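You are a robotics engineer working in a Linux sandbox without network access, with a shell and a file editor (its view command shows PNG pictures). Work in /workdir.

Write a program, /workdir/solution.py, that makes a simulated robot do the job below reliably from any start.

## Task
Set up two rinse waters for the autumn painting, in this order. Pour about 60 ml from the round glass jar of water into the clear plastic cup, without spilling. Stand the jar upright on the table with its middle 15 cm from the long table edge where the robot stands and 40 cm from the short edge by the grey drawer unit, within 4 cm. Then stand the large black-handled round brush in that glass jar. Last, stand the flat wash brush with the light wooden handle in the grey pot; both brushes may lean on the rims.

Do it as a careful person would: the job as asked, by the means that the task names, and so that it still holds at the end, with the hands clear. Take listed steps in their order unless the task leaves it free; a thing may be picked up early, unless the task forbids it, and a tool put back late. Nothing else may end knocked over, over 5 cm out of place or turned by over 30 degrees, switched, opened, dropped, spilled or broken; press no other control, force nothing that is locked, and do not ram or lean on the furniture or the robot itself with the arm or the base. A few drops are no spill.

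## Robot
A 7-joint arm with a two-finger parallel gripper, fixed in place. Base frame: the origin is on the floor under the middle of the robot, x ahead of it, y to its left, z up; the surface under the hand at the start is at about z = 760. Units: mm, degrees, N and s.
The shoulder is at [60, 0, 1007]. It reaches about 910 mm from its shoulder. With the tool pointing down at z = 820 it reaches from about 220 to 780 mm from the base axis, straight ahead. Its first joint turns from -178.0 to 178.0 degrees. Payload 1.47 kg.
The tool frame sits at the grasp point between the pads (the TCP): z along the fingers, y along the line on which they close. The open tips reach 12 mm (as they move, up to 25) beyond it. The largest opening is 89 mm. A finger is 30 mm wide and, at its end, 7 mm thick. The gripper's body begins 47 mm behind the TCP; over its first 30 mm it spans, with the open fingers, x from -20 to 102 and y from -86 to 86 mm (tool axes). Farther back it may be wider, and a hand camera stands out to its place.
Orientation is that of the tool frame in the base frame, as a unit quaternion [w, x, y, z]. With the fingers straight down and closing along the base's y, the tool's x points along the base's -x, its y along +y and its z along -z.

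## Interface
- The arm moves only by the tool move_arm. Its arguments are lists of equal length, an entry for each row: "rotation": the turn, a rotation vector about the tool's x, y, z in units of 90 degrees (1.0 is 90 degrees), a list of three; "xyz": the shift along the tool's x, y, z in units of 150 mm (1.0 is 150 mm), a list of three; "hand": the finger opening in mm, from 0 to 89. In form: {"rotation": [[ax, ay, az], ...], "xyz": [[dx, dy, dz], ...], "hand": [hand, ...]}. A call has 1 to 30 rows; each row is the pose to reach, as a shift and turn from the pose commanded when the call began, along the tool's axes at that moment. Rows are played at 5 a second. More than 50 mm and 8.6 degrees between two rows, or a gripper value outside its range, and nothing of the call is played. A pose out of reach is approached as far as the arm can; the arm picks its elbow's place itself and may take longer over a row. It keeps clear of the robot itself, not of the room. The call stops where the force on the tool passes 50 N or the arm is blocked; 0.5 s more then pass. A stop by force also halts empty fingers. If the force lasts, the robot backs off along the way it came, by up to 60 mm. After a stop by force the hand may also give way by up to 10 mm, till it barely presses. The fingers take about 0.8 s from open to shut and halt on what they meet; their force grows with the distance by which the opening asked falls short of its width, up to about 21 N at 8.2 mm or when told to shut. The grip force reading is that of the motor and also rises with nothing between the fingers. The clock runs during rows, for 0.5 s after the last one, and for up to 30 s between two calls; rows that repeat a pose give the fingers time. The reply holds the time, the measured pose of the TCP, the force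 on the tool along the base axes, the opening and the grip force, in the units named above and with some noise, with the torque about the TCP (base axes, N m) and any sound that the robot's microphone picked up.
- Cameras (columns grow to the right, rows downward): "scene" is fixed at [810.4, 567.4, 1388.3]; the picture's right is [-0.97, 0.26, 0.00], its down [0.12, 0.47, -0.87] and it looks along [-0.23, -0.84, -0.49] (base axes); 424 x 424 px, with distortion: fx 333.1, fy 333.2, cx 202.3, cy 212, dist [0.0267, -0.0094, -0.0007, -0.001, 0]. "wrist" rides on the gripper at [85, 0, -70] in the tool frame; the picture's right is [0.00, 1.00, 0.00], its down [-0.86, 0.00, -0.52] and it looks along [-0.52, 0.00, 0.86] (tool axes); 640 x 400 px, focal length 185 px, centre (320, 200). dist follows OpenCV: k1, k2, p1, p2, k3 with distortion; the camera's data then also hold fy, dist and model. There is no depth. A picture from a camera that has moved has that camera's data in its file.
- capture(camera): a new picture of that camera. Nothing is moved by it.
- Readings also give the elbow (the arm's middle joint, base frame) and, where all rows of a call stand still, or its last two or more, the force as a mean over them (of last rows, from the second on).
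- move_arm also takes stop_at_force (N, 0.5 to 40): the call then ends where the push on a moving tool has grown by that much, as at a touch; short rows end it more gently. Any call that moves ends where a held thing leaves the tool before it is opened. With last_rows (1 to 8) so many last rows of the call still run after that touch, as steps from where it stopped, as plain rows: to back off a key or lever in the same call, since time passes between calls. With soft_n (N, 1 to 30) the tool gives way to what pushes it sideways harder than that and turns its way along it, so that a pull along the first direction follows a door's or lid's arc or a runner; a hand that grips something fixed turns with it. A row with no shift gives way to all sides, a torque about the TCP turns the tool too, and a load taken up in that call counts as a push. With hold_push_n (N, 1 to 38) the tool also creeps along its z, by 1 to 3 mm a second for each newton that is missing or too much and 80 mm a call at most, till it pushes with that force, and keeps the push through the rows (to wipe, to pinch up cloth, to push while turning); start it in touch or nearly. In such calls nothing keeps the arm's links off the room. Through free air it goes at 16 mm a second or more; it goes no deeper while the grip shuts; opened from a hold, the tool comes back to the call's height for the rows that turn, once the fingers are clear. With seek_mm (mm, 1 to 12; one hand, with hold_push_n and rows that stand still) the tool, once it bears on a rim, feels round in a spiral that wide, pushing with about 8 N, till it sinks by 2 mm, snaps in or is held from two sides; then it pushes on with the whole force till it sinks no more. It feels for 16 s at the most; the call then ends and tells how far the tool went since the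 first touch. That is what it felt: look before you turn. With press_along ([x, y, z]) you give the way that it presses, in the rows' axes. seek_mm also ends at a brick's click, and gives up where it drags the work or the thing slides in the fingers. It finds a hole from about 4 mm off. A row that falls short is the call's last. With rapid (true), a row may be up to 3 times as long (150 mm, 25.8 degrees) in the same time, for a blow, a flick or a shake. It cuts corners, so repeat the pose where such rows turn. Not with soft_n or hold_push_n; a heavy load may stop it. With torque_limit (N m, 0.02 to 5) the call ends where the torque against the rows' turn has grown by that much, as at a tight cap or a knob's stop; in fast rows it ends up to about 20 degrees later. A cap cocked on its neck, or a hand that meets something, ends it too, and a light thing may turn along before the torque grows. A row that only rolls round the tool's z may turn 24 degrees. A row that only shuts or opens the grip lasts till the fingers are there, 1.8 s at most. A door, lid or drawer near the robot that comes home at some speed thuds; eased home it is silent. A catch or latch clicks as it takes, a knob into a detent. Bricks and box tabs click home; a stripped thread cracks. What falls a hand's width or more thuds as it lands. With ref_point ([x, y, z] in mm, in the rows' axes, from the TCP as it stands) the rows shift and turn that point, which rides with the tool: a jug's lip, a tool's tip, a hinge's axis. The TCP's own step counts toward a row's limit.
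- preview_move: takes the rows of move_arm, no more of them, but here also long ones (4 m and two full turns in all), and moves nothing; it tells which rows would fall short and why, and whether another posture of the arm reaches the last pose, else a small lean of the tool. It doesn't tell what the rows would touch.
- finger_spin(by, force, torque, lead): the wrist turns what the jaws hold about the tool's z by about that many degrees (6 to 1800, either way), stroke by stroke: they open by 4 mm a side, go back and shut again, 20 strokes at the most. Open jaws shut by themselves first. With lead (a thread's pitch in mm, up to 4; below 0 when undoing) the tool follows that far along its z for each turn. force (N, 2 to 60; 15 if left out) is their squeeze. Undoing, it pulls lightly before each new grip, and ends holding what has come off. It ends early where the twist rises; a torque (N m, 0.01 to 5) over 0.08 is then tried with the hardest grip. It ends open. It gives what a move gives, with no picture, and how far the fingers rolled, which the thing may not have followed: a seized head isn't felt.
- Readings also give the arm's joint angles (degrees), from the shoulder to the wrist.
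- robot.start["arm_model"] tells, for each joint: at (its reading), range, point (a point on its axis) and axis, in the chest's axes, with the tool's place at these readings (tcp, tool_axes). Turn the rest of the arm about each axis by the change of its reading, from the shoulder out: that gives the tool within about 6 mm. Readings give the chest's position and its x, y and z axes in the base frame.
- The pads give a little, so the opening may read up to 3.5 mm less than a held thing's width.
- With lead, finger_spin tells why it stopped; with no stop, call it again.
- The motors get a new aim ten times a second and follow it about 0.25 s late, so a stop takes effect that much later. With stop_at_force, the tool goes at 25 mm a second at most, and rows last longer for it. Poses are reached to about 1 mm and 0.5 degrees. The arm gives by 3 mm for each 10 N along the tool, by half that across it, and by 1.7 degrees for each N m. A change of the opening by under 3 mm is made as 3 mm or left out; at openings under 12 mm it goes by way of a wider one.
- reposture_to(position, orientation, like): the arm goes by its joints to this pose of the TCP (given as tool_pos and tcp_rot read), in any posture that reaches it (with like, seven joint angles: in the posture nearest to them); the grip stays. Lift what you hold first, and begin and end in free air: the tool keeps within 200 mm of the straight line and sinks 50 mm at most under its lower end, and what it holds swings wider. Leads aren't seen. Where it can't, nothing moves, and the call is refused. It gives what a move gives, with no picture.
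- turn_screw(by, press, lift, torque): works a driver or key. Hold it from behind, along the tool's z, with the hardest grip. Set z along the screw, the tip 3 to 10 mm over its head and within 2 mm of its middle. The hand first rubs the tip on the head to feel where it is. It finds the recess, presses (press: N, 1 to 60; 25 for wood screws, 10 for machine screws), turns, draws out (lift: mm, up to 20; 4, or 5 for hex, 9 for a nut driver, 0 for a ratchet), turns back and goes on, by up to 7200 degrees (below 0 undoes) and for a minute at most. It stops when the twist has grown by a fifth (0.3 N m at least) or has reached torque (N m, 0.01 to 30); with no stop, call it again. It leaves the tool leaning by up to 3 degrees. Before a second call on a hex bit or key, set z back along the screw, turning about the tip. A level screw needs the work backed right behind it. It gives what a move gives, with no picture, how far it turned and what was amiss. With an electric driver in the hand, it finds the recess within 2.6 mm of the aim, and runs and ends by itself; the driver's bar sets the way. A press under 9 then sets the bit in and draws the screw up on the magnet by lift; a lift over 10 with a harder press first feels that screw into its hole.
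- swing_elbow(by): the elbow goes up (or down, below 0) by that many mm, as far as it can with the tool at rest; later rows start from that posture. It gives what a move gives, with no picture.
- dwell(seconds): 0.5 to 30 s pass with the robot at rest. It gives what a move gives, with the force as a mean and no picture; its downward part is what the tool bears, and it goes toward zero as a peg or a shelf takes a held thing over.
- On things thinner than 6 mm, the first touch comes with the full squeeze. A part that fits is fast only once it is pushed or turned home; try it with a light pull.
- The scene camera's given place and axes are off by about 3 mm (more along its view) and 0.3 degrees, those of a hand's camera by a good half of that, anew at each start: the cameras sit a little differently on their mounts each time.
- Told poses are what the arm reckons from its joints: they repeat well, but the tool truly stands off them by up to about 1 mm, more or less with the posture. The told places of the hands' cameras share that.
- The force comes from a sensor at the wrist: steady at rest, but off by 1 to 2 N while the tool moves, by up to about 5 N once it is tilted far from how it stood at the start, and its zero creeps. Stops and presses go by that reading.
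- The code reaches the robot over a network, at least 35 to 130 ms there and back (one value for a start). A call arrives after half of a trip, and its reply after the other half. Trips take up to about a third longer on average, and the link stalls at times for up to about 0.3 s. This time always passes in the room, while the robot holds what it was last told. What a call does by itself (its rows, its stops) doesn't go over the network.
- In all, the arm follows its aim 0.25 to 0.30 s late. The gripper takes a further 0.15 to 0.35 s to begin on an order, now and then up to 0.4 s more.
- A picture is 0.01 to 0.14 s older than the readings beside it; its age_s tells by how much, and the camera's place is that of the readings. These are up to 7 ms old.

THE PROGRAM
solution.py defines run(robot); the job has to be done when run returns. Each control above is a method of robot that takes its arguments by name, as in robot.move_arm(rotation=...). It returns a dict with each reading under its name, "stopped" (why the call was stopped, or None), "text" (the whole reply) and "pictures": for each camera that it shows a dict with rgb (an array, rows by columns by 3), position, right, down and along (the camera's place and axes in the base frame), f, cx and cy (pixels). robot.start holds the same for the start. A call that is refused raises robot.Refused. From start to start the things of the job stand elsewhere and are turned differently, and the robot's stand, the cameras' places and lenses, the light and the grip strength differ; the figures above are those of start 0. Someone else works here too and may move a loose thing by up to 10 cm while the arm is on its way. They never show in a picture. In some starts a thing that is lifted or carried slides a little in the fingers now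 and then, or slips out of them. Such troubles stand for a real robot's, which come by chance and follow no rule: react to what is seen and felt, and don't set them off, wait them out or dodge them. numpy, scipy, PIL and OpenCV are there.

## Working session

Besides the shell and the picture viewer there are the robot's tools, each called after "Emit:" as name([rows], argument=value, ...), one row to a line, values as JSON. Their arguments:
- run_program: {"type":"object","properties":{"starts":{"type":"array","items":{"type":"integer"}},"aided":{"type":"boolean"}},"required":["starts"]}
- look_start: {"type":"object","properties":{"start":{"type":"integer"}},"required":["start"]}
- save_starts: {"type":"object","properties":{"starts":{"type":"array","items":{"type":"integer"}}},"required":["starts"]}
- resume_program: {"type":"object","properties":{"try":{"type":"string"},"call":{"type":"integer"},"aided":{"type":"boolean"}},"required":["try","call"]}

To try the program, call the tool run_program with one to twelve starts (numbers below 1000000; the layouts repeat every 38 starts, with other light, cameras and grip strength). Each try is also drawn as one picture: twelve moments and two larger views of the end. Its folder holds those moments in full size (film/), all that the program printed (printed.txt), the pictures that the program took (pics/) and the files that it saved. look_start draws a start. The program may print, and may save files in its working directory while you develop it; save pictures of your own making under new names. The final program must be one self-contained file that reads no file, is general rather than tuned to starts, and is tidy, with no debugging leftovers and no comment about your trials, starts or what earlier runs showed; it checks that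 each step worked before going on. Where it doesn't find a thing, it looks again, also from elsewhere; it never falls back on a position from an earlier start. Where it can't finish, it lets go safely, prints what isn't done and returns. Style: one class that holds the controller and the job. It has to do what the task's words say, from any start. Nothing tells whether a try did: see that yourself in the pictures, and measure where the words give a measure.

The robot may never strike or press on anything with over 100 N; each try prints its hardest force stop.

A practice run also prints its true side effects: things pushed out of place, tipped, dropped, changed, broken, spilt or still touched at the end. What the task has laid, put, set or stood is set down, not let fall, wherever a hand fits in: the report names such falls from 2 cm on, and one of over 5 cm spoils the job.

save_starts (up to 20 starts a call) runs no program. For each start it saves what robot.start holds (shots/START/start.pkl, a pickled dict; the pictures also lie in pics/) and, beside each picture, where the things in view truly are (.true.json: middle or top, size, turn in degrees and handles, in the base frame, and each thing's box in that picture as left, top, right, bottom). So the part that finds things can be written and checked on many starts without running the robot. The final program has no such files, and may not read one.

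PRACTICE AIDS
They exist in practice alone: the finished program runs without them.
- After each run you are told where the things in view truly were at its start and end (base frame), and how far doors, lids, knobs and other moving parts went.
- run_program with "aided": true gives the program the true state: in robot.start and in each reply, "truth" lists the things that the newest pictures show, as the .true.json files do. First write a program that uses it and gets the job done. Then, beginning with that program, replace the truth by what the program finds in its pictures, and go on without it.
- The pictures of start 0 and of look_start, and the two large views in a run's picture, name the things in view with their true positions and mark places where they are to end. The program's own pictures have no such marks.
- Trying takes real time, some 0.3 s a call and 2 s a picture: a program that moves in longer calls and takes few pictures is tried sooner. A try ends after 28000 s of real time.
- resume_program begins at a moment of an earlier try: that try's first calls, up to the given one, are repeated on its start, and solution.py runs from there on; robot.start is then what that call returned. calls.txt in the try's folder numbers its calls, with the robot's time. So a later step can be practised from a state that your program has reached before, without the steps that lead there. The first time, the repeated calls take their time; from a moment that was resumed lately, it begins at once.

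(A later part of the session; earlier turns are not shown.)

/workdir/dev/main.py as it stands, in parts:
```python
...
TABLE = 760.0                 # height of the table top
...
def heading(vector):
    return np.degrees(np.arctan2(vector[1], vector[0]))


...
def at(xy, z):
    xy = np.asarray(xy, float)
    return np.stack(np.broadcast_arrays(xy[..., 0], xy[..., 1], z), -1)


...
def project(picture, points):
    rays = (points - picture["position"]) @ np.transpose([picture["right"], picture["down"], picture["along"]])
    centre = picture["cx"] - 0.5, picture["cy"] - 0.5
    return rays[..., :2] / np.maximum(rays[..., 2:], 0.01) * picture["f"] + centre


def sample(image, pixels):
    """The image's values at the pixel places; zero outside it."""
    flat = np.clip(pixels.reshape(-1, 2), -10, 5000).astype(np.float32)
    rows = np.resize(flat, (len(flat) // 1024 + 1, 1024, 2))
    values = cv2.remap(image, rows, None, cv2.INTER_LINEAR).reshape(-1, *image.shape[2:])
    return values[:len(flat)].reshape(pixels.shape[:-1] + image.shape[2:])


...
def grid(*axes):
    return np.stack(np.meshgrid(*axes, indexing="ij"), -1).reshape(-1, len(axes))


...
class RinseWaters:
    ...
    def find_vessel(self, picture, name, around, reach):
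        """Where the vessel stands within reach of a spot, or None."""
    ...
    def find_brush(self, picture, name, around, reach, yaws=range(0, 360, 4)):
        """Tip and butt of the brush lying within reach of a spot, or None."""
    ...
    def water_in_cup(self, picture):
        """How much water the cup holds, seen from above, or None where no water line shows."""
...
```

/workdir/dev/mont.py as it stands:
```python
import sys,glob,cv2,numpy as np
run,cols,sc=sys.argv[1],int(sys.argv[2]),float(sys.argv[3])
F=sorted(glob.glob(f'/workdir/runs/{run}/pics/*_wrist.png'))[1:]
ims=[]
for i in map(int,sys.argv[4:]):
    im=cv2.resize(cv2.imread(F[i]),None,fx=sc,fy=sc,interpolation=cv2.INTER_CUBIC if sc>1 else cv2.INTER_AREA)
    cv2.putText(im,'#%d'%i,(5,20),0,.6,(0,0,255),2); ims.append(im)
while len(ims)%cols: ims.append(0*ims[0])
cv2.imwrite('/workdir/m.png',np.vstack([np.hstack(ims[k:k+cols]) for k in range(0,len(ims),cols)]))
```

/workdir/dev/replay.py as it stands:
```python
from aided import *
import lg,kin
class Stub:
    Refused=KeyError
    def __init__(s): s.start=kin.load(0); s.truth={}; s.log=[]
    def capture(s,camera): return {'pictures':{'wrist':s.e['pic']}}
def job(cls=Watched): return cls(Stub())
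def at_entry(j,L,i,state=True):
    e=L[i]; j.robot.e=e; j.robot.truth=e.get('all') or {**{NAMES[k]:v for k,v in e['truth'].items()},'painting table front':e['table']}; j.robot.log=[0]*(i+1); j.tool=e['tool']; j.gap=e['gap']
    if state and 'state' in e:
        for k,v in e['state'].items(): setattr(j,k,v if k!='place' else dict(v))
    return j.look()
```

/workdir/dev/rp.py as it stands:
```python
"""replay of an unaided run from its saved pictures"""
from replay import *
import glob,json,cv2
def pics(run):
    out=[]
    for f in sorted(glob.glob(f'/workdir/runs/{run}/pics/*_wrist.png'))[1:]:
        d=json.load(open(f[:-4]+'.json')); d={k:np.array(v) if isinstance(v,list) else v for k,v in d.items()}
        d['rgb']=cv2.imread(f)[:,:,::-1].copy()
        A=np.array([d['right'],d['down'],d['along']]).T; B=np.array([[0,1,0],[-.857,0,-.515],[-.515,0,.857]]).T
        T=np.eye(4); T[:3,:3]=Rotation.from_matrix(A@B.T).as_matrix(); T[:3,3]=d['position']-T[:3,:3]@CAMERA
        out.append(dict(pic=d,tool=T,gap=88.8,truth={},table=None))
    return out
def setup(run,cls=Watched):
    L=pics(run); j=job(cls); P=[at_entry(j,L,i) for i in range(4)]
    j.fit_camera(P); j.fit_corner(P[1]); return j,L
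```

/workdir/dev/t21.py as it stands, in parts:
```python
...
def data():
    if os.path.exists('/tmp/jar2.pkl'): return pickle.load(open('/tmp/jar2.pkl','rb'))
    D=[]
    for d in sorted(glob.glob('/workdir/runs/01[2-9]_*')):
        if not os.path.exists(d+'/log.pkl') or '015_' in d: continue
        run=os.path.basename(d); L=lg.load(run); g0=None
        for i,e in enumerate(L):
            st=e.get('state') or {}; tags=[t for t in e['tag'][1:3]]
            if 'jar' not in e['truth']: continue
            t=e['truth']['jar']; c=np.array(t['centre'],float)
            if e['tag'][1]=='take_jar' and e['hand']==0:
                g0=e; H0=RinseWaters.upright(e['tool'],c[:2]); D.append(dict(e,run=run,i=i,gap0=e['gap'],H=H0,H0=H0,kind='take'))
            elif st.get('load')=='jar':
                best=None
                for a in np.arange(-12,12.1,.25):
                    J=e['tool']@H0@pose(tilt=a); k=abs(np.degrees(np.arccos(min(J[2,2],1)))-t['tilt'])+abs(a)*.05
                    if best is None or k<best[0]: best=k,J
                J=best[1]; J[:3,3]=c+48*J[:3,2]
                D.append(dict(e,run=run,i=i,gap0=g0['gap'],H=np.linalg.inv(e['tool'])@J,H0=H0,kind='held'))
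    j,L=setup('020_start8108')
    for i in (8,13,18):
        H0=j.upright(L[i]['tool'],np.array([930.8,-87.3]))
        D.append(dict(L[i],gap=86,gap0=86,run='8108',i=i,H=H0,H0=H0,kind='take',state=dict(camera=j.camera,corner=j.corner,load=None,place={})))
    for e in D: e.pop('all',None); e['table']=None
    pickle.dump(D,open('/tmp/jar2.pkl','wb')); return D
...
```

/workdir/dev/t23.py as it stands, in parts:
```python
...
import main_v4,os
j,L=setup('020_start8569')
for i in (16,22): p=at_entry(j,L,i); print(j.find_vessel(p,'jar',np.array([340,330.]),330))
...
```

Emit:
run_program(starts=[76061,99280,122499,145718,168939,192160,215379,238600,261819,285009,308233,331464])

```text
start 76061: the program ran to its end; ended at 283 s after 135 calls; force stops 0; side effects: none; picture: runs/022_start76061/film.png
truly, at the start (base frame, mm): glass water jar middle [943.0, 20.0, 808.0], turned -38.0 degrees; clear plastic cup middle [248.0, -101.0, 808.0], turned -18.0 degrees; painting table front top [325.0, 180.0, 760.0], turned -90.0 degrees; large round brush middle [517.0, 25.0, 766.0], turned 82.0 degrees; flat wash brush middle [603.0, -462.0, 766.0], turned 92.0 degrees; grey brush pot middle [316.0, -486.0, 820.0], turned -174.0 degrees
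truly, at the end (base frame, mm): glass water jar middle [340.0, -310.0, 808.0], turned -26.0 degrees; clear plastic cup middle [248.0, -101.0, 808.0], turned -18.0 degrees; painting table front top [325.0, 180.0, 760.0], turned -90.0 degrees; large round brush middle [319.0, -333.0, 866.0], turned 45.0 degrees; flat wash brush middle [335.0, -474.0, 854.0], turned 29.0 degrees; grey brush pot middle [318.0, -485.0, 820.0], turned -174.0 degrees; rigger brush middle [490.0, -550.0, 763.0], turned 88.0 degrees
truly, parts that move: easel top clamp slides from 0 (shut) to 85 (open) mm: -0 at the start, -0 to -0 on the way, -0 at the end; easel frame turns from 33 (shut) to 60 (open) degrees: 33.2 at the start, 33.2 to 33.2 on the way, 33.2 at the end; easel prop turns from 0 (shut) to -30 (open) degrees: 0.2 at the start, 0.2 to 0.2 on the way, 0.2 at the end; water spray bottle trigger turns from 0 (shut) to 20 (open) degrees: -0 at the start, -0 to -0 on the way, -0 at the end; dial turns from 0 (shut) to 355 (open) degrees: 0 at the start, 0 to 0 on the way, 0 at the end
Setback: the flat brush left the fingers
Setback: the flat brush is not where it was
Done, with about 60 ml in the cup.

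start 99280: the program ran to its end; ended at 295 s after 146 calls; force stops 0; side effects: none; picture: runs/022_start99280/film.png
truly, at the start (base frame, mm): glass water jar middle [709.0, -230.0, 808.0], turned 55.0 degrees; clear plastic cup middle [382.0, -65.0, 808.0], turned 13.0 degrees; painting table front top [325.0, 180.0, 760.0], turned -90.0 degrees; large round brush middle [517.0, 25.0, 766.0], turned 82.0 degrees; flat wash brush middle [580.0, -550.0, 766.0], turned 86.0 degrees; grey brush pot middle [343.0, -570.0, 820.0], turned -148.0 degrees; autumn painting middle [648.0, 297.0, 898.0], turned -90.0 degrees; easel frame middle [654.0, 284.0, 887.0], turned to 33.2 degrees (shut 33.0, open 60.0); grey drawing board middle [678.0, 351.0, 908.0], turned -90.0 degrees; easel top clamp middle [806.0, 282.0, 1006.0], slid to -0.0 (shut 0.0, open 85.0)
truly, at the end (base frame, mm): glass water jar middle [336.0, -313.0, 808.0], turned -102.0 degrees; clear plastic cup middle [382.0, -65.0, 808.0], turned 13.0 degrees; painting table front top [325.0, 180.0, 760.0], turned -90.0 degrees; large round brush middle [470.0, -4.0, 766.0], turned 83.0 degrees; flat wash brush middle [580.0, -550.0, 766.0], turned 86.0 degrees; grey brush pot middle [343.0, -570.0, 820.0], turned -148.0 degrees; easel frame middle [654.0, 284.0, 887.0], turned to 33.2 degrees (shut 33.0, open 60.0); autumn painting middle [648.0, 297.0, 898.0], turned -90.0 degrees; mixing tray middle [682.0, -3.0, 771.0], turned -91.0 degrees; paint palette middle [688.0, -6.0, 771.0], turned -91.0 degrees; grey drawing board middle [678.0, 351.0, 908.0], turned -90.0 degrees; easel top clamp middle [806.0, 282.0, 1006.0], slid to -0.0 (shut 0.0, open 85.0); table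 easel middle [680.0, 275.0, 784.0], turned -90.0 degrees; easel prop middle [764.0, 282.0, 820.0], turned to 0.2 degrees (shut 0.0, open -30.0)
truly, parts that move: easel frame turns from 33 (shut) to 60 (open) degrees: 33.2 at the start, 33.2 to 33.2 on the way, 33.2 at the end; easel top clamp slides from 0 (shut) to 85 (open) mm: -0 at the start, -0 to -0 on the way, -0 at the end; water spray bottle trigger turns from 0 (shut) to 20 (open) degrees: -0 at the start, -0 to -0 on the way, -0 at the end; easel prop turns from 0 (shut) to -30 (open) degrees: 0.2 at the start, 0.2 to 0.2 on the way, 0.2 at the end
Setback: the round brush is not where it was
Setback: the round brush is not where it was
Setback: the round brush is not where it was
Setback: the round brush is not where it was
Setback: the round brush is not where it was
Setback: the round brush is not where it was
Setback: the round brush is not where it was
Setback: the round brush is not where it was
Not done: stand the round brush in the jar; stand the flat brush in the pot

start 122499: the program ran to its end; ended at 231 s after 109 calls; force stops 0; side effects: none; picture: runs/022_start122499/film.png
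truly, at the start (base frame, mm): glass water jar middle [935.0, -128.0, 808.0], turned 81.0 degrees; clear plastic cup middle [295.0, 150.0, 808.0], turned -172.0 degrees; painting table front top [325.0, 230.0, 760.0], turned -90.0 degrees; large round brush middle [517.0, 75.0, 766.0], turned 82.0 degrees; flat wash brush middle [443.0, -403.0, 766.0], turned 95.0 degrees; grey brush pot middle [269.0, -555.0, 820.0], turned 6.0 degrees; colour swatch panel middle [520.0, -290.0, 762.0], turned -93.0 degrees; blue wash dish middle [690.0, -300.0, 781.0], turned -90.0 degrees; rigger brush middle [490.0, -500.0, 763.0], turned 88.0 degrees; water spray bottle trigger middle [709.0, -551.0, 940.0], turned to -0.0 degrees (shut 0.0, open 20.0); fine round brush middle [535.0, -500.0, 763.0], turned 93.0 degrees; sponge middle [700.0, -430.0, 776.0]
truly, at the end (base frame, mm): glass water jar middle [339.0, -259.0, 808.0], turned 137.0 degrees; clear plastic cup middle [295.0, 150.0, 808.0], turned -172.0 degrees; painting table front top [325.0, 230.0, 760.0], turned -90.0 degrees; large round brush middle [316.0, -280.0, 866.0], turned 45.0 degrees; flat wash brush middle [290.0, -553.0, 854.0], turned 15.0 degrees; grey brush pot middle [270.0, -555.0, 820.0], turned 6.0 degrees
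truly, parts that move: water spray bottle trigger turns from 0 (shut) to 20 (open) degrees: -0 at the start, -0 to -0 on the way, -0 at the end; easel frame turns from 33 (shut) to 60 (open) degrees: 33.2 at the start, 33.2 to 33.2 on the way, 33.2 at the end; easel top clamp slides from 0 (shut) to 85 (open) mm: -0 at the start, -0 to -0 on the way, -0 at the end
Done, with about 60 ml in the cup.

start 145718: the program ran to its end; ended at 239 s after 123 calls; force stops 0; side effects: none; picture: runs/022_start145718/film.png
truly, at the start (base frame, mm): glass water jar middle [802.0, -158.0, 808.0], turned 44.0 degrees; clear plastic cup middle [366.0, 185.0, 808.0], turned -152.0 degrees; painting table front top [375.0, 230.0, 760.0], turned -90.0 degrees; large round brush middle [567.0, 75.0, 766.0], turned 82.0 degrees; flat wash brush middle [630.0, -500.0, 766.0], turned 86.0 degrees; grey brush pot middle [295.0, -524.0, 820.0], turned -78.0 degrees; colour swatch panel middle [570.0, -290.0, 762.0], turned -93.0 degrees; rigger brush middle [540.0, -500.0, 763.0], turned 88.0 degrees
truly, at the end (base frame, mm): glass water jar middle [391.0, -262.0, 808.0], turned 70.0 degrees; clear plastic cup middle [366.0, 185.0, 808.0], turned -152.0 degrees; painting table front top [375.0, 230.0, 760.0], turned -90.0 degrees; large round brush middle [376.0, -290.0, 866.0], turned 61.0 degrees; flat wash brush middle [316.0, -518.0, 854.0], turned 15.0 degrees; grey brush pot middle [296.0, -524.0, 820.0], turned -78.0 degrees
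truly, parts that move: water spray bottle trigger turns from 0 (shut) to 20 (open) degrees: -0 at the start, -0 to -0 on the way, -0 at the end; easel frame turns from 33 (shut) to 60 (open) degrees: 33.2 at the start, 33.2 to 33.2 on the way, 33.2 at the end; dial turns from 0 (shut) to 355 (open) degrees: 0 at the start, 0 to 0 on the way, 0 at the end
Setback: the round brush left the fingers
Done, with about 61 ml in the cup.

start 168939: the program ran to its end; ended at 258 s after 144 calls; force stops 0; side effects: none; picture: runs/022_start168939/film.png
truly, at the start (base frame, mm): glass water jar middle [918.0, -8.0, 808.0], turned 152.0 degrees; clear plastic cup middle [372.0, -168.0, 808.0], turned -131.0 degrees; painting table front top [325.0, 180.0, 760.0], turned -90.0 degrees; large round brush middle [517.0, 25.0, 766.0], turned 82.0 degrees; flat wash brush middle [603.0, -568.0, 766.0], turned 95.0 degrees; grey brush pot middle [368.0, -581.0, 820.0], turned 110.0 degrees; mixing tray middle [682.0, -3.0, 771.0], turned -91.0 degrees; paint palette middle [688.0, -6.0, 771.0], turned -91.0 degrees
truly, at the end (base frame, mm): glass water jar middle [338.0, -309.0, 808.0], turned 161.0 degrees; clear plastic cup middle [372.0, -168.0, 808.0], turned -131.0 degrees; painting table front top [325.0, 180.0, 760.0], turned -90.0 degrees; large round brush middle [316.0, -331.0, 866.0], turned 45.0 degrees; flat wash brush middle [387.0, -589.0, 854.0], turned -16.0 degrees; grey brush pot middle [368.0, -581.0, 820.0], turned 110.0 degrees; rigger brush middle [490.0, -550.0, 763.0], turned 88.0 degrees; fine round brush middle [535.0, -550.0, 763.0], turned 93.0 degrees
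truly, parts that move: easel top clamp slides from 0 (shut) to 85 (open) mm: -0 at the start, -0 to -0 on the way, -0 at the end; easel frame turns from 33 (shut) to 60 (open) degrees: 33.2 at the start, 33.2 to 33.2 on the way, 33.2 at the end; easel prop turns from 0 (shut) to -30 (open) degrees: 0.2 at the start, 0.2 to 0.2 on the way, 0.2 at the end; water spray bottle trigger turns from 0 (shut) to 20 (open) degrees: -0 at the start, -0 to -0 on the way, -0 at the end; dial turns from 0 (shut) to 355 (open) degrees: 0 at the start, 0 to 0 on the way, 0 at the end
Setback: the jar left the fingers
Setback: the flat brush left the fingers
Done, with about 61 ml in the cup.

start 192160: the program ran to its end; ended at 219 s after 104 calls; force stops 0; side effects: none; picture: runs/022_start192160/film.png
truly, at the start (base frame, mm): glass water jar middle [905.0, -211.0, 808.0], turned -142.0 degrees; clear plastic cup middle [398.0, -139.0, 808.0], turned -83.0 degrees; painting table front top [325.0, 180.0, 760.0], turned -90.0 degrees; large round brush middle [517.0, 25.0, 766.0], turned 82.0 degrees; flat wash brush middle [580.0, -550.0, 766.0], turned 86.0 degrees; grey brush pot middle [404.0, -581.0, 820.0], turned 170.0 degrees
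truly, at the end (base frame, mm): glass water jar middle [340.0, -308.0, 808.0], turned -76.0 degrees; clear plastic cup middle [398.0, -139.0, 808.0], turned -83.0 degrees; painting table front top [325.0, 180.0, 760.0], turned -90.0 degrees; large round brush middle [318.0, -331.0, 865.0], turned 48.0 degrees; flat wash brush middle [424.0, -584.0, 854.0], turned -1.0 degrees; grey brush pot middle [404.0, -581.0, 820.0], turned 170.0 degrees; rigger brush middle [490.0, -550.0, 763.0], turned 88.0 degrees; fine round brush middle [535.0, -550.0, 763.0], turned 93.0 degrees; water spray bottle trigger middle [709.0, -601.0, 940.0], turned to -0.0 degrees (shut 0.0, open 20.0)
truly, parts that move: water spray bottle trigger turns from 0 (shut) to 20 (open) degrees: -0 at the start, -0 to -0 on the way, -0 at the end; easel frame turns from 33 (shut) to 60 (open) degrees: 33.2 at the start, 33.2 to 33.2 on the way, 33.2 at the end; easel top clamp slides from 0 (shut) to 85 (open) mm: -0 at the start, -0 to -0 on the way, -0 at the end; dial turns from 0 (shut) to 355 (open) degrees: 0 at the start, 0 to 0 on the way, 0 at the end
Done, with about 60 ml in the cup.

start 215379: the program ran to its end; ended at 210 s after 106 calls; force stops 0; side effects: none; picture: runs/022_start215379/film.png
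truly, at the start (base frame, mm): glass water jar middle [771.0, -171.0, 808.0], turned 94.0 degrees; clear plastic cup middle [379.0, -113.0, 808.0], turned -173.0 degrees; painting table front top [325.0, 230.0, 760.0], turned -90.0 degrees; large round brush middle [517.0, 75.0, 766.0], turned 82.0 degrees; flat wash brush middle [580.0, -500.0, 766.0], turned 86.0 degrees; grey brush pot middle [373.0, -571.0, 820.0], turned 161.0 degrees
truly, at the end (base frame, mm): glass water jar middle [341.0, -261.0, 808.0], turned 124.0 degrees; clear plastic cup middle [379.0, -113.0, 808.0], turned -173.0 degrees; painting table front top [325.0, 230.0, 760.0], turned -90.0 degrees; large round brush middle [319.0, -283.0, 865.0], turned 46.0 degrees; flat wash brush middle [394.0, -572.0, 854.0], turned 1.0 degrees; grey brush pot middle [374.0, -572.0, 820.0], turned 162.0 degrees; rigger brush middle [490.0, -500.0, 763.0], turned 88.0 degrees; fine round brush middle [535.0, -500.0, 763.0], turned 93.0 degrees; water spray bottle trigger middle [709.0, -551.0, 940.0], turned to -0.0 degrees (shut 0.0, open 20.0)
truly, parts that move: water spray bottle trigger turns from 0 (shut) to 20 (open) degrees: -0 at the start, -0 to -0 on the way, -0 at the end; easel frame turns from 33 (shut) to 60 (open) degrees: 33.2 at the start, 33.2 to 33.2 on the way, 33.2 at the end; easel top clamp slides from 0 (shut) to 85 (open) mm: -0 at the start, -0 to -0 on the way, -0 at the end; dial turns from 0 (shut) to 355 (open) degrees: 0 at the start, 0 to 0 on the way, 0 at the end
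Done, with about 61 ml in the cup.

start 238600: the program ran to its end; ended at 222 s after 105 calls; force stops 0; side effects: none; picture: runs/022_start238600/film.png
truly, at the start (base frame, mm): glass water jar middle [830.0, -231.0, 808.0], turned -166.0 degrees; clear plastic cup middle [335.0, 77.0, 808.0], turned 20.0 degrees; painting table front top [325.0, 180.0, 760.0], turned -90.0 degrees; large round brush middle [517.0, 25.0, 766.0], turned 82.0 degrees; flat wash brush middle [605.0, -594.0, 766.0], turned 90.0 degrees; grey brush pot middle [238.0, -497.0, 820.0], turned -78.0 degrees; colour swatch panel middle [520.0, -340.0, 762.0], turned -93.0 degrees
truly, at the end (base frame, mm): glass water jar middle [338.0, -313.0, 808.0], turned -149.0 degrees; clear plastic cup middle [335.0, 77.0, 808.0], turned 20.0 degrees; painting table front top [325.0, 180.0, 760.0], turned -90.0 degrees; large round brush middle [317.0, -336.0, 866.0], turned 46.0 degrees; flat wash brush middle [256.0, -488.0, 854.0], turned 28.0 degrees; grey brush pot middle [238.0, -497.0, 820.0], turned -78.0 degrees
truly, parts that move: easel frame turns from 33 (shut) to 60 (open) degrees: 33.2 at the start, 33.2 to 33.2 on the way, 33.2 at the end; easel top clamp slides from 0 (shut) to 85 (open) mm: -0 at the start, -0 to -0 on the way, -0 at the end; easel prop turns from 0 (shut) to -30 (open) degrees: 0.2 at the start, 0.2 to 0.2 on the way, 0.2 at the end; dial turns from 0 (shut) to 355 (open) degrees: 0 at the start, 0 to 0 on the way, 0 at the end; water spray bottle trigger turns from 0 (shut) to 20 (open) degrees: -0 at the start, -0 to -0 on the way, -0 at the end
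Done, with about 62 ml in the cup.

start 261819: the program ran to its end; ended at 243 s after 118 calls; force stops 0; side effects: none; picture: runs/022_start261819/film.png
truly, at the start (base frame, mm): glass water jar middle [906.0, 33.0, 808.0], turned 96.0 degrees; clear plastic cup middle [341.0, 81.0, 808.0], turned 61.0 degrees; painting table front top [325.0, 130.0, 760.0], turned -90.0 degrees; large round brush middle [517.0, -25.0, 766.0], turned 82.0 degrees; flat wash brush middle [580.0, -600.0, 766.0], turned 86.0 degrees; grey brush pot middle [340.0, -512.0, 820.0], turned 115.0 degrees
truly, at the end (base frame, mm): glass water jar middle [340.0, -361.0, 808.0], turned 60.0 degrees; clear plastic cup middle [341.0, 81.0, 808.0], turned 61.0 degrees; painting table front top [325.0, 130.0, 760.0], turned -90.0 degrees; large round brush middle [332.0, -391.0, 866.0], turned 75.0 degrees; flat wash brush middle [361.0, -508.0, 854.0], turned 15.0 degrees; grey brush pot middle [341.0, -512.0, 820.0], turned 114.0 degrees; rigger brush middle [490.0, -600.0, 763.0], turned 88.0 degrees
truly, parts that move: easel top clamp slides from 0 (shut) to 85 (open) mm: -0 at the start, -0 to -0 on the way, -0 at the end; easel frame turns from 33 (shut) to 60 (open) degrees: 33.2 at the start, 33.2 to 33.2 on the way, 33.2 at the end; easel prop turns from 0 (shut) to -30 (open) degrees: 0.2 at the start, 0.2 to 0.2 on the way, 0.2 at the end; water spray bottle trigger turns from 0 (shut) to 20 (open) degrees: -0 at the start, -0 to -0 on the way, -0 at the end; dial turns from 0 (shut) to 355 (open) degrees: 0 at the start, 0 to 0 on the way, 0 at the end
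Setback: the round brush is not where it was
Done, with about 60 ml in the cup.

start 285009: the program ran to its end; ended at 194 s after 109 calls; force stops 0; side effects: none; picture: runs/022_start285009/film.png
truly, at the start (base frame, mm): glass water jar middle [944.0, -21.0, 808.0], turned -166.0 degrees; clear plastic cup middle [351.0, -147.0, 808.0], turned 122.0 degrees; painting table front top [325.0, 80.0, 760.0], turned -90.0 degrees; large round brush middle [517.0, -75.0, 766.0], turned 82.0 degrees; flat wash brush middle [580.0, -650.0, 766.0], turned 86.0 degrees; grey brush pot middle [325.0, -689.0, 820.0], turned -67.0 degrees; autumn painting middle [648.0, 197.0, 898.0], turned -90.0 degrees; easel frame middle [654.0, 184.0, 887.0], turned to 33.2 degrees (shut 33.0, open 60.0); grey drawing board middle [678.0, 251.0, 908.0], turned -90.0 degrees
truly, at the end (base frame, mm): glass water jar middle [339.0, -411.0, 808.0], turned -167.0 degrees; clear plastic cup middle [351.0, -147.0, 808.0], turned 122.0 degrees; painting table front top [325.0, 80.0, 760.0], turned -90.0 degrees; large round brush middle [316.0, -433.0, 865.0], turned 44.0 degrees; flat wash brush middle [344.0, -694.0, 854.0], turned -15.0 degrees; grey brush pot middle [325.0, -689.0, 820.0], turned -67.0 degrees; rigger brush middle [490.0, -650.0, 763.0], turned 88.0 degrees
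truly, parts that move: easel frame turns from 33 (shut) to 60 (open) degrees: 33.2 at the start, 33.2 to 33.2 on the way, 33.2 at the end; easel top clamp slides from 0 (shut) to 85 (open) mm: -0 at the start, -0 to -0 on the way, -0 at the end; easel prop turns from 0 (shut) to -30 (open) degrees: 0.2 at the start, 0.2 to 0.2 on the way, 0.2 at the end; dial turns from 0 (shut) to 355 (open) degrees: 0 at the start, 0 to 0 on the way, 0 at the end; water spray bottle trigger turns from 0 (shut) to 20 (open) degrees: -0 at the start, -0 to -0 on the way, -0 at the end
Done, with about 61 ml in the cup.

start 308233: the program ran to its end; ended at 209 s after 105 calls; force stops 0; side effects: none; picture: runs/022_start308233/film.png
truly, at the start (base frame, mm): glass water jar middle [716.0, -281.0, 808.0], turned 79.0 degrees; clear plastic cup middle [242.0, -175.0, 808.0], turned 65.0 degrees; painting table front top [325.0, 130.0, 760.0], turned -90.0 degrees; large round brush middle [517.0, -25.0, 766.0], turned 82.0 degrees; flat wash brush middle [580.0, -600.0, 766.0], turned 86.0 degrees; grey brush pot middle [325.0, -563.0, 820.0], turned -121.0 degrees; colour swatch panel middle [520.0, -390.0, 762.0], turned -93.0 degrees
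truly, at the end (base frame, mm): glass water jar middle [337.0, -359.0, 808.0], turned 6.0 degrees; clear plastic cup middle [242.0, -175.0, 808.0], turned 65.0 degrees; painting table front top [325.0, 130.0, 760.0], turned -90.0 degrees; large round brush middle [314.0, -380.0, 866.0], turned 45.0 degrees; flat wash brush middle [345.0, -564.0, 854.0], turned 0.0 degrees; grey brush pot middle [325.0, -563.0, 820.0], turned -121.0 degrees; rigger brush middle [490.0, -600.0, 763.0], turned 88.0 degrees
truly, parts that move: water spray bottle trigger turns from 0 (shut) to 20 (open) degrees: -0 at the start, -0 to -0 on the way, -0 at the end; easel frame turns from 33 (shut) to 60 (open) degrees: 33.2 at the start, 33.2 to 33.2 on the way, 33.2 at the end; easel top clamp slides from 0 (shut) to 85 (open) mm: -0 at the start, -0 to -0 on the way, -0 at the end; easel prop turns from 0 (shut) to -30 (open) degrees: 0.2 at the start, 0.2 to 0.2 on the way, 0.2 at the end; dial turns from 0 (shut) to 355 (open) degrees: 0 at the start, 0 to 0 on the way, 0 at the end
Done, with about 60 ml in the cup.

start 331464: the program ran to its end; ended at 213 s after 106 calls; force stops 0; side effects: none; picture: runs/022_start331464/film.png
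truly, at the start (base frame, mm): glass water jar middle [946.0, 29.0, 808.0], turned 159.0 degrees; clear plastic cup middle [330.0, 44.0, 808.0], turned 61.0 degrees; painting table front top [325.0, 380.0, 760.0], turned -90.0 degrees; large round brush middle [517.0, 225.0, 766.0], turned 82.0 degrees; flat wash brush middle [580.0, -350.0, 766.0], turned 86.0 degrees; grey brush pot middle [267.0, -281.0, 820.0], turned -16.0 degrees; colour swatch panel middle [520.0, -140.0, 762.0], turned -93.0 degrees; rigger brush middle [490.0, -350.0, 763.0], turned 88.0 degrees; fine round brush middle [535.0, -350.0, 763.0], turned 93.0 degrees
truly, at the end (base frame, mm): glass water jar middle [337.0, -109.0, 808.0], turned -77.0 degrees; clear plastic cup middle [330.0, 44.0, 808.0], turned 62.0 degrees; painting table front top [325.0, 380.0, 760.0], turned -90.0 degrees; large round brush middle [316.0, -133.0, 865.0], turned 46.0 degrees; flat wash brush middle [247.0, -284.0, 854.0], turned -165.0 degrees; grey brush pot middle [267.0, -281.0, 820.0], turned -16.0 degrees
truly, parts that move: water spray bottle trigger turns from 0 (shut) to 20 (open) degrees: -0 at the start, -0 to -0 on the way, -0 at the end; easel frame turns from 33 (shut) to 60 (open) degrees: 33.2 at the start, 33.2 to 33.2 on the way, 33.2 at the end; easel top clamp slides from 0 (shut) to 85 (open) mm: -0 at the start, -0 to -0 on the way, -0 at the end; easel prop turns from 0 (shut) to -30 (open) degrees: 0.2 at the start, 0.2 to 0.2 on the way, 0.2 at the end; dial turns from 0 (shut) to 355 (open) degrees: 0 at the start, 0 to 0 on the way, 0 at the end
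Done, with about 60 ml in the cup.
```

```bash
cd /workdir/dev; ls ../runs/022_start99280/pics/*_wrist.png | wc -l; python3 mont.py 022_start99280 3 .8 16 17 18 19 20 21 22 23 24
```

```text
41
```

View /workdir/m.png

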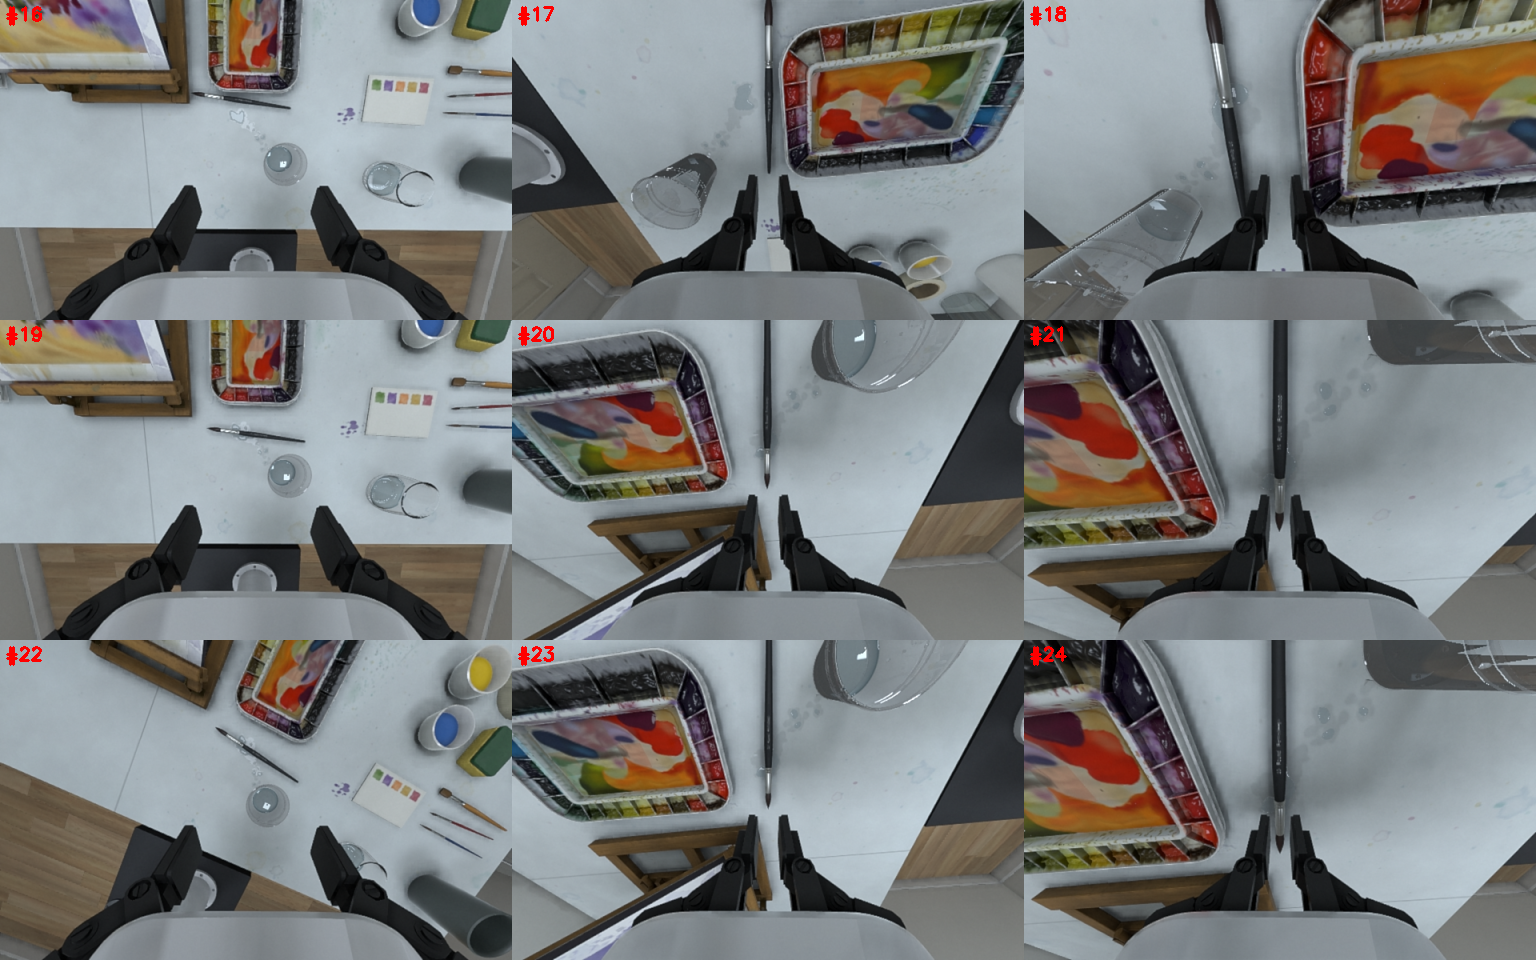

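```bash
cd /workdir/dev; cat > t24.py <<'E'
from rp import *
j,L=setup('022_start99280')
for i in range(19,40):
    L[i]['gap']=88.8 if (i-19)%3==0 else 17
    p=at_entry(j,L,i)
    if (i-19)%3==0: ends=j.find_brush(p,'round brush',np.array([470,-4.]),200); print(ends.ravel())
    else:
        yaws = heading(ends[0] - ends[1]) + np.arange(-20, 21, 2)
        s=j.find_brush(p,'round brush',ends.mean(0),150,yaws); print(None if s is None else (s-ends).ravel(),'%.2f'%FITS[-1])
        if s is not None: ends=s
E
python3 t24.py; python3 mont.py 022_start99280 2 1.2 3 10 11 12
```

```text
cam [ 1.  -0.1 -1.1] 0.70; round #19 True 0.97; [ 483.2  112.1  452.5 -120.9]
round #20 True 0.88; [1.  4.6 0.4 4.7] 2.54
round #21 False 0.78; None 1.87
round #22 True 0.96; [ 484.3  112.8  453.5 -120.1]
round #23 True 0.87; [ 0.4  1.  -0.8  1.1] 2.52
round #24 False 0.74; None 1.91
round #25 True 0.96; [ 484.4  111.2  453.8 -121.8]
round #26 True 0.88; [-0.9  2.6 -1.   2.6] 2.54
round #27 False 0.69; None 1.95
round #28 True 0.93; [ 483.5  112.3  452.1 -120.6]
round #29 True 0.88; [0.2 1.1 0.4 1.1] 2.54
round #30 False 0.74; None 1.95
round #31 True 0.91; [ 483.2  111.8  451.6 -121. ]
round #32 True 0.88; [1.3 1.6 0.6 1.7] 2.51
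round #33 False 0.70; None 1.95
round #34 True 0.97; [ 483.8  111.8  452.  -121. ]
round #35 True 0.87; [0.1 1.8 0.4 1.8] 2.53
round #36 False 0.74; None 1.92
round #37 True 0.95; [ 483.2  112.6  451.8 -120.3]
round #38 True 0.88; [0.9 3.3 0.9 3.3] 2.55
round #39 False 0.74; None 1.97
```

View /workdir/m.png

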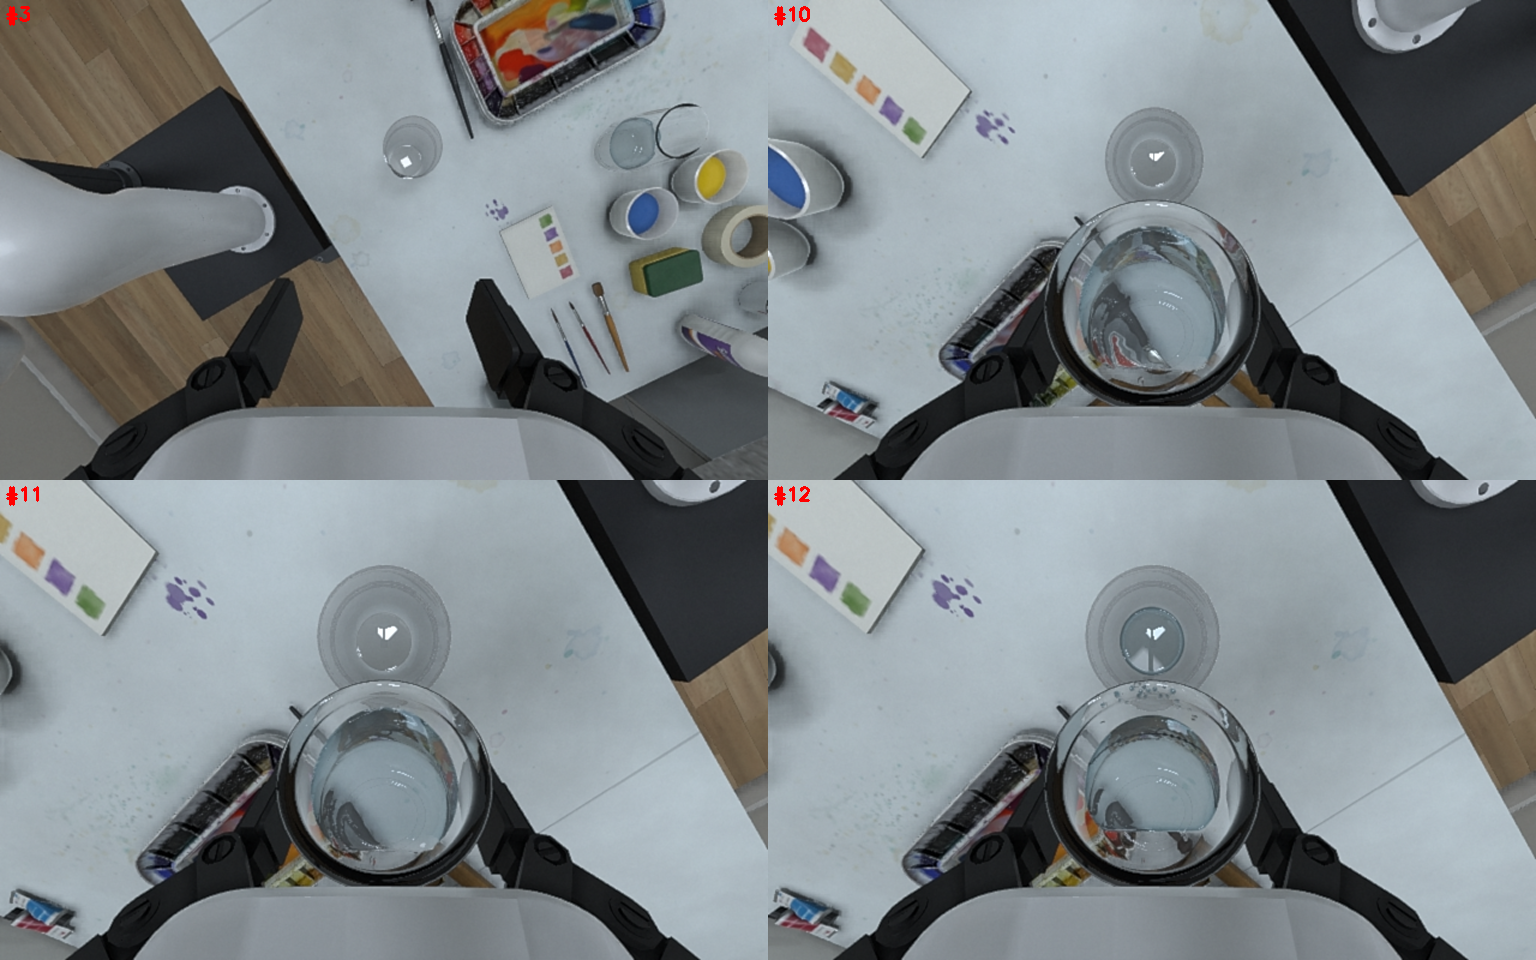

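```bash
cd /workdir/dev; cat > t25.py <<'E'
from rp import *
import os,sys
cups={'020_start7641':(297,130),'020_start7756':(263,-94),'020_start7874':(414,295),'020_start7992':(244,-142),'020_start8108':(366,65),'020_start8224':(354,230),'020_start8339':(397,128),'020_start8454':(348,177),'020_start8569':(277,79),'020_start8684':(336,-30),
'022_start76061':(248,-101),'022_start99280':(382,-65),'022_start122499':(295,150),'022_start145718':(366,185),'022_start168939':(372,-168),'022_start192160':(398,-139),'022_start215379':(379,-113),'022_start238600':(335,77),'022_start261819':(341,81),'022_start285009':(351,-147)}
ims=[]
for run,c in cups.items():
    L=pics(run); best=None
    for e in L[16:]:
        p=e['pic']; px=project(p,at(c,TABLE)); d=np.linalg.norm(p['position']-at(c,TABLE))
        if 100<px[0]<540 and 60<px[1]<215 and p['position'][2]>1000 and e['tool'][2,2]<-.8 and (best is None or d<best[0]): best=d,p
    if best is None: continue
    g=grid(np.arange(150,-150,-1.),np.arange(150,-150,-1.))
    im=sample(best[1]['rgb'],project(best[1],at(g+c,TABLE))).reshape(300,300,3)[:,:,::-1].copy()
    cv2.putText(im,run[9:],(5,15),0,.5,(0,0,255),1); ims.append(im)
while len(ims)%5: ims.append(0*ims[0])
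cv2.imwrite('/workdir/m.png',np.vstack([np.hstack(ims[k:k+5]) for k in range(0,len(ims),5)]))
E
python3 t25.py
```

```text
(no output)
```

View /workdir/m.png

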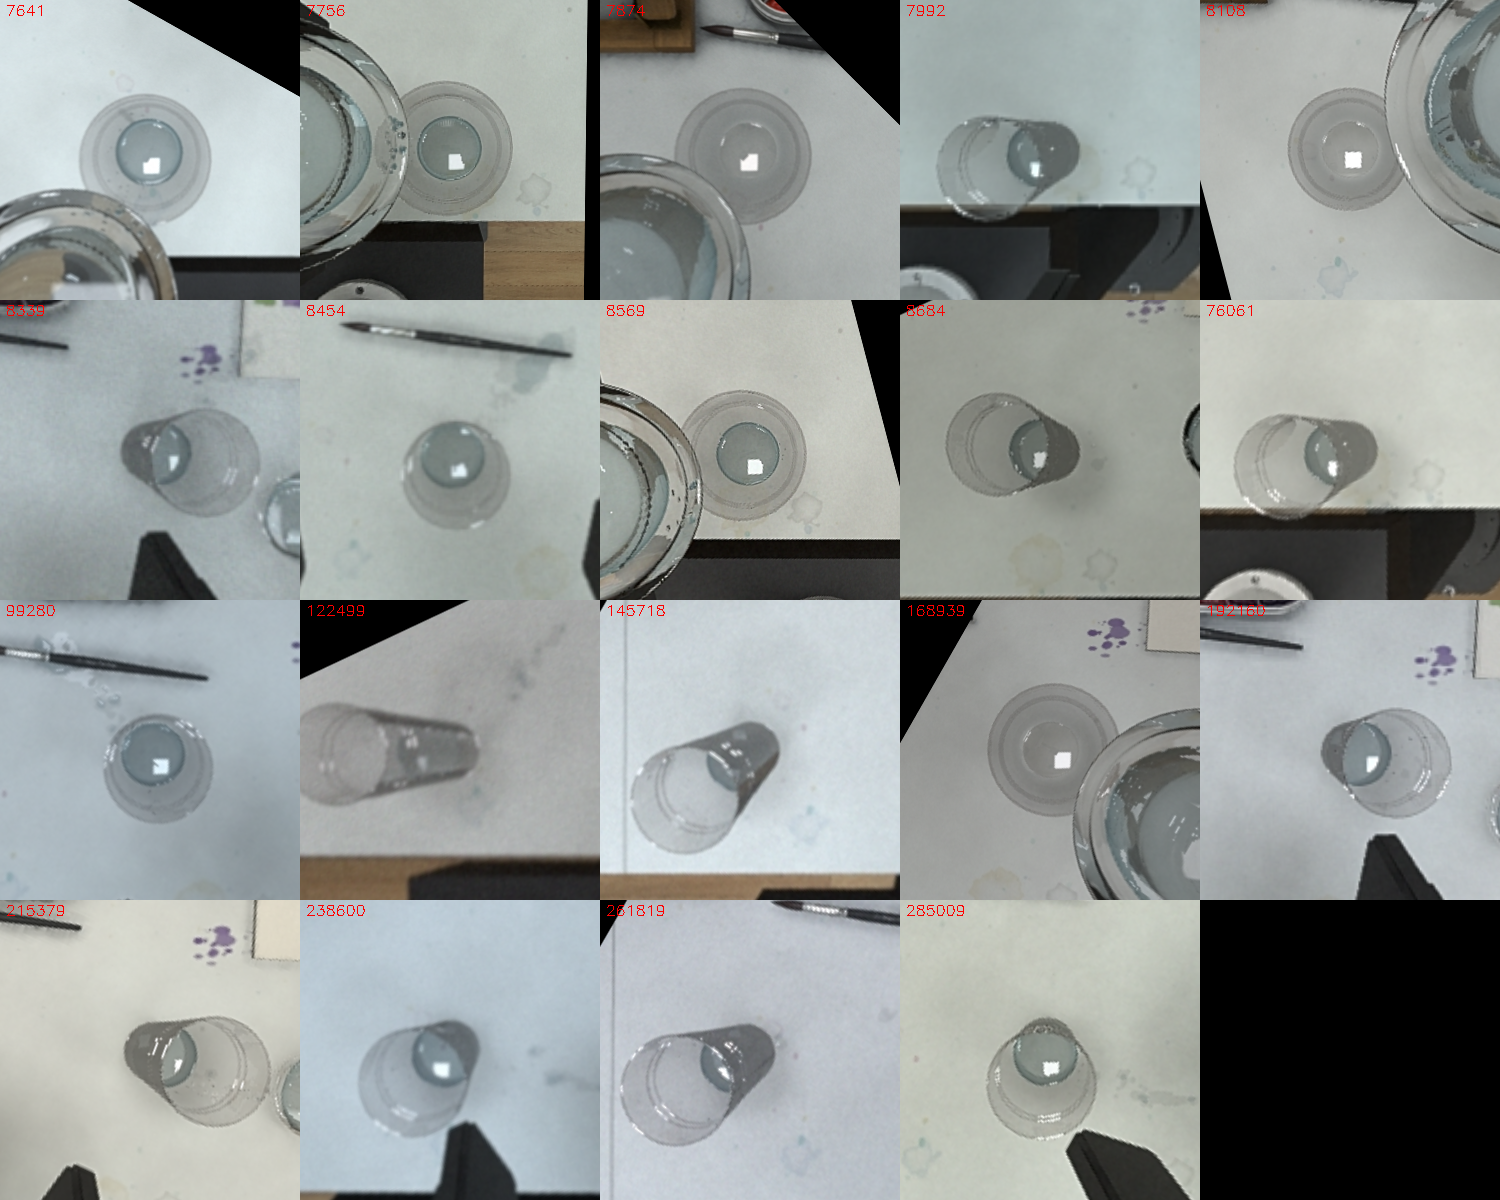

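```bash
cd /workdir/dev; cat > t26.py <<'E'
from rp import *
cups={'020_start7641':(297,130),'020_start7992':(244,-142),'020_start8339':(397,128),'020_start8454':(348,177),'020_start8684':(336,-30),
'022_start76061':(248,-101),'022_start99280':(382,-65),'022_start122499':(295,150),'022_start145718':(366,185),'022_start192160':(398,-139),'022_start215379':(379,-113),'022_start238600':(335,77),'022_start261819':(341,81),'022_start285009':(351,-147)}
for run,c in cups.items():
    j,L=setup(run,RinseWaters); out=[]
    for i in range(8,24):
        e=L[i]; p=e['pic']
        if np.linalg.norm(p['position'][:2]-c)<50 and p['position'][2]<1120:
            e['gap']=85; p=at_entry(j,L,i); j.place['cup']=np.array(c,float); s=j.find_vessel(p,'cup',j.place['cup'],10)
            if s is None: continue
            j.place['cup']=s; w=j.water_in_cup(p); out.append((i,None if w is None else round(float(w))))
    print(run,out,flush=True)
E
python3 t26.py; ls ../runs/018_start1003/film
```

```text
020_start7641 [(10, None), (11, None), (13, None), (14, None), (15, 55), (16, 62)]
020_start7992 [(10, None), (11, None), (12, 46), (13, 61)]
020_start8339 [(10, None), (11, None), (12, 51), (13, 59)]
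020_start8454 [(10, None), (11, None), (12, 49), (13, 55), (14, 64)]
020_start8684 [(10, None), (11, None), (12, 47), (13, 60)]
022_start76061 [(10, None), (11, None), (12, 48), (13, 61)]
022_start99280 [(10, 0), (11, None), (12, 51), (13, 58)]
022_start122499 [(10, None), (12, None), (13, None), (14, 53), (15, 61)]
022_start145718 [(10, None), (11, None), (12, 51), (13, 62)]
022_start192160 [(10, None), (11, None), (12, 51), (13, 61)]
022_start215379 [(10, None), (11, None), (12, 46), (13, 62)]
022_start238600 [(10, None), (11, None), (12, 48), (13, 62)]
022_start261819 [(10, None), (12, 47), (13, 60)]
022_start285009 [(10, None), (11, None), (12, 49), (13, 61)]
00_0s.png
01_10s.png
02_50s.png
03_55s.png
04_67s.png
05_73s.png
06_85s.png
07_93s.png
08_107s.png
09_113s.png
10_129s.png
11_132s.png
```

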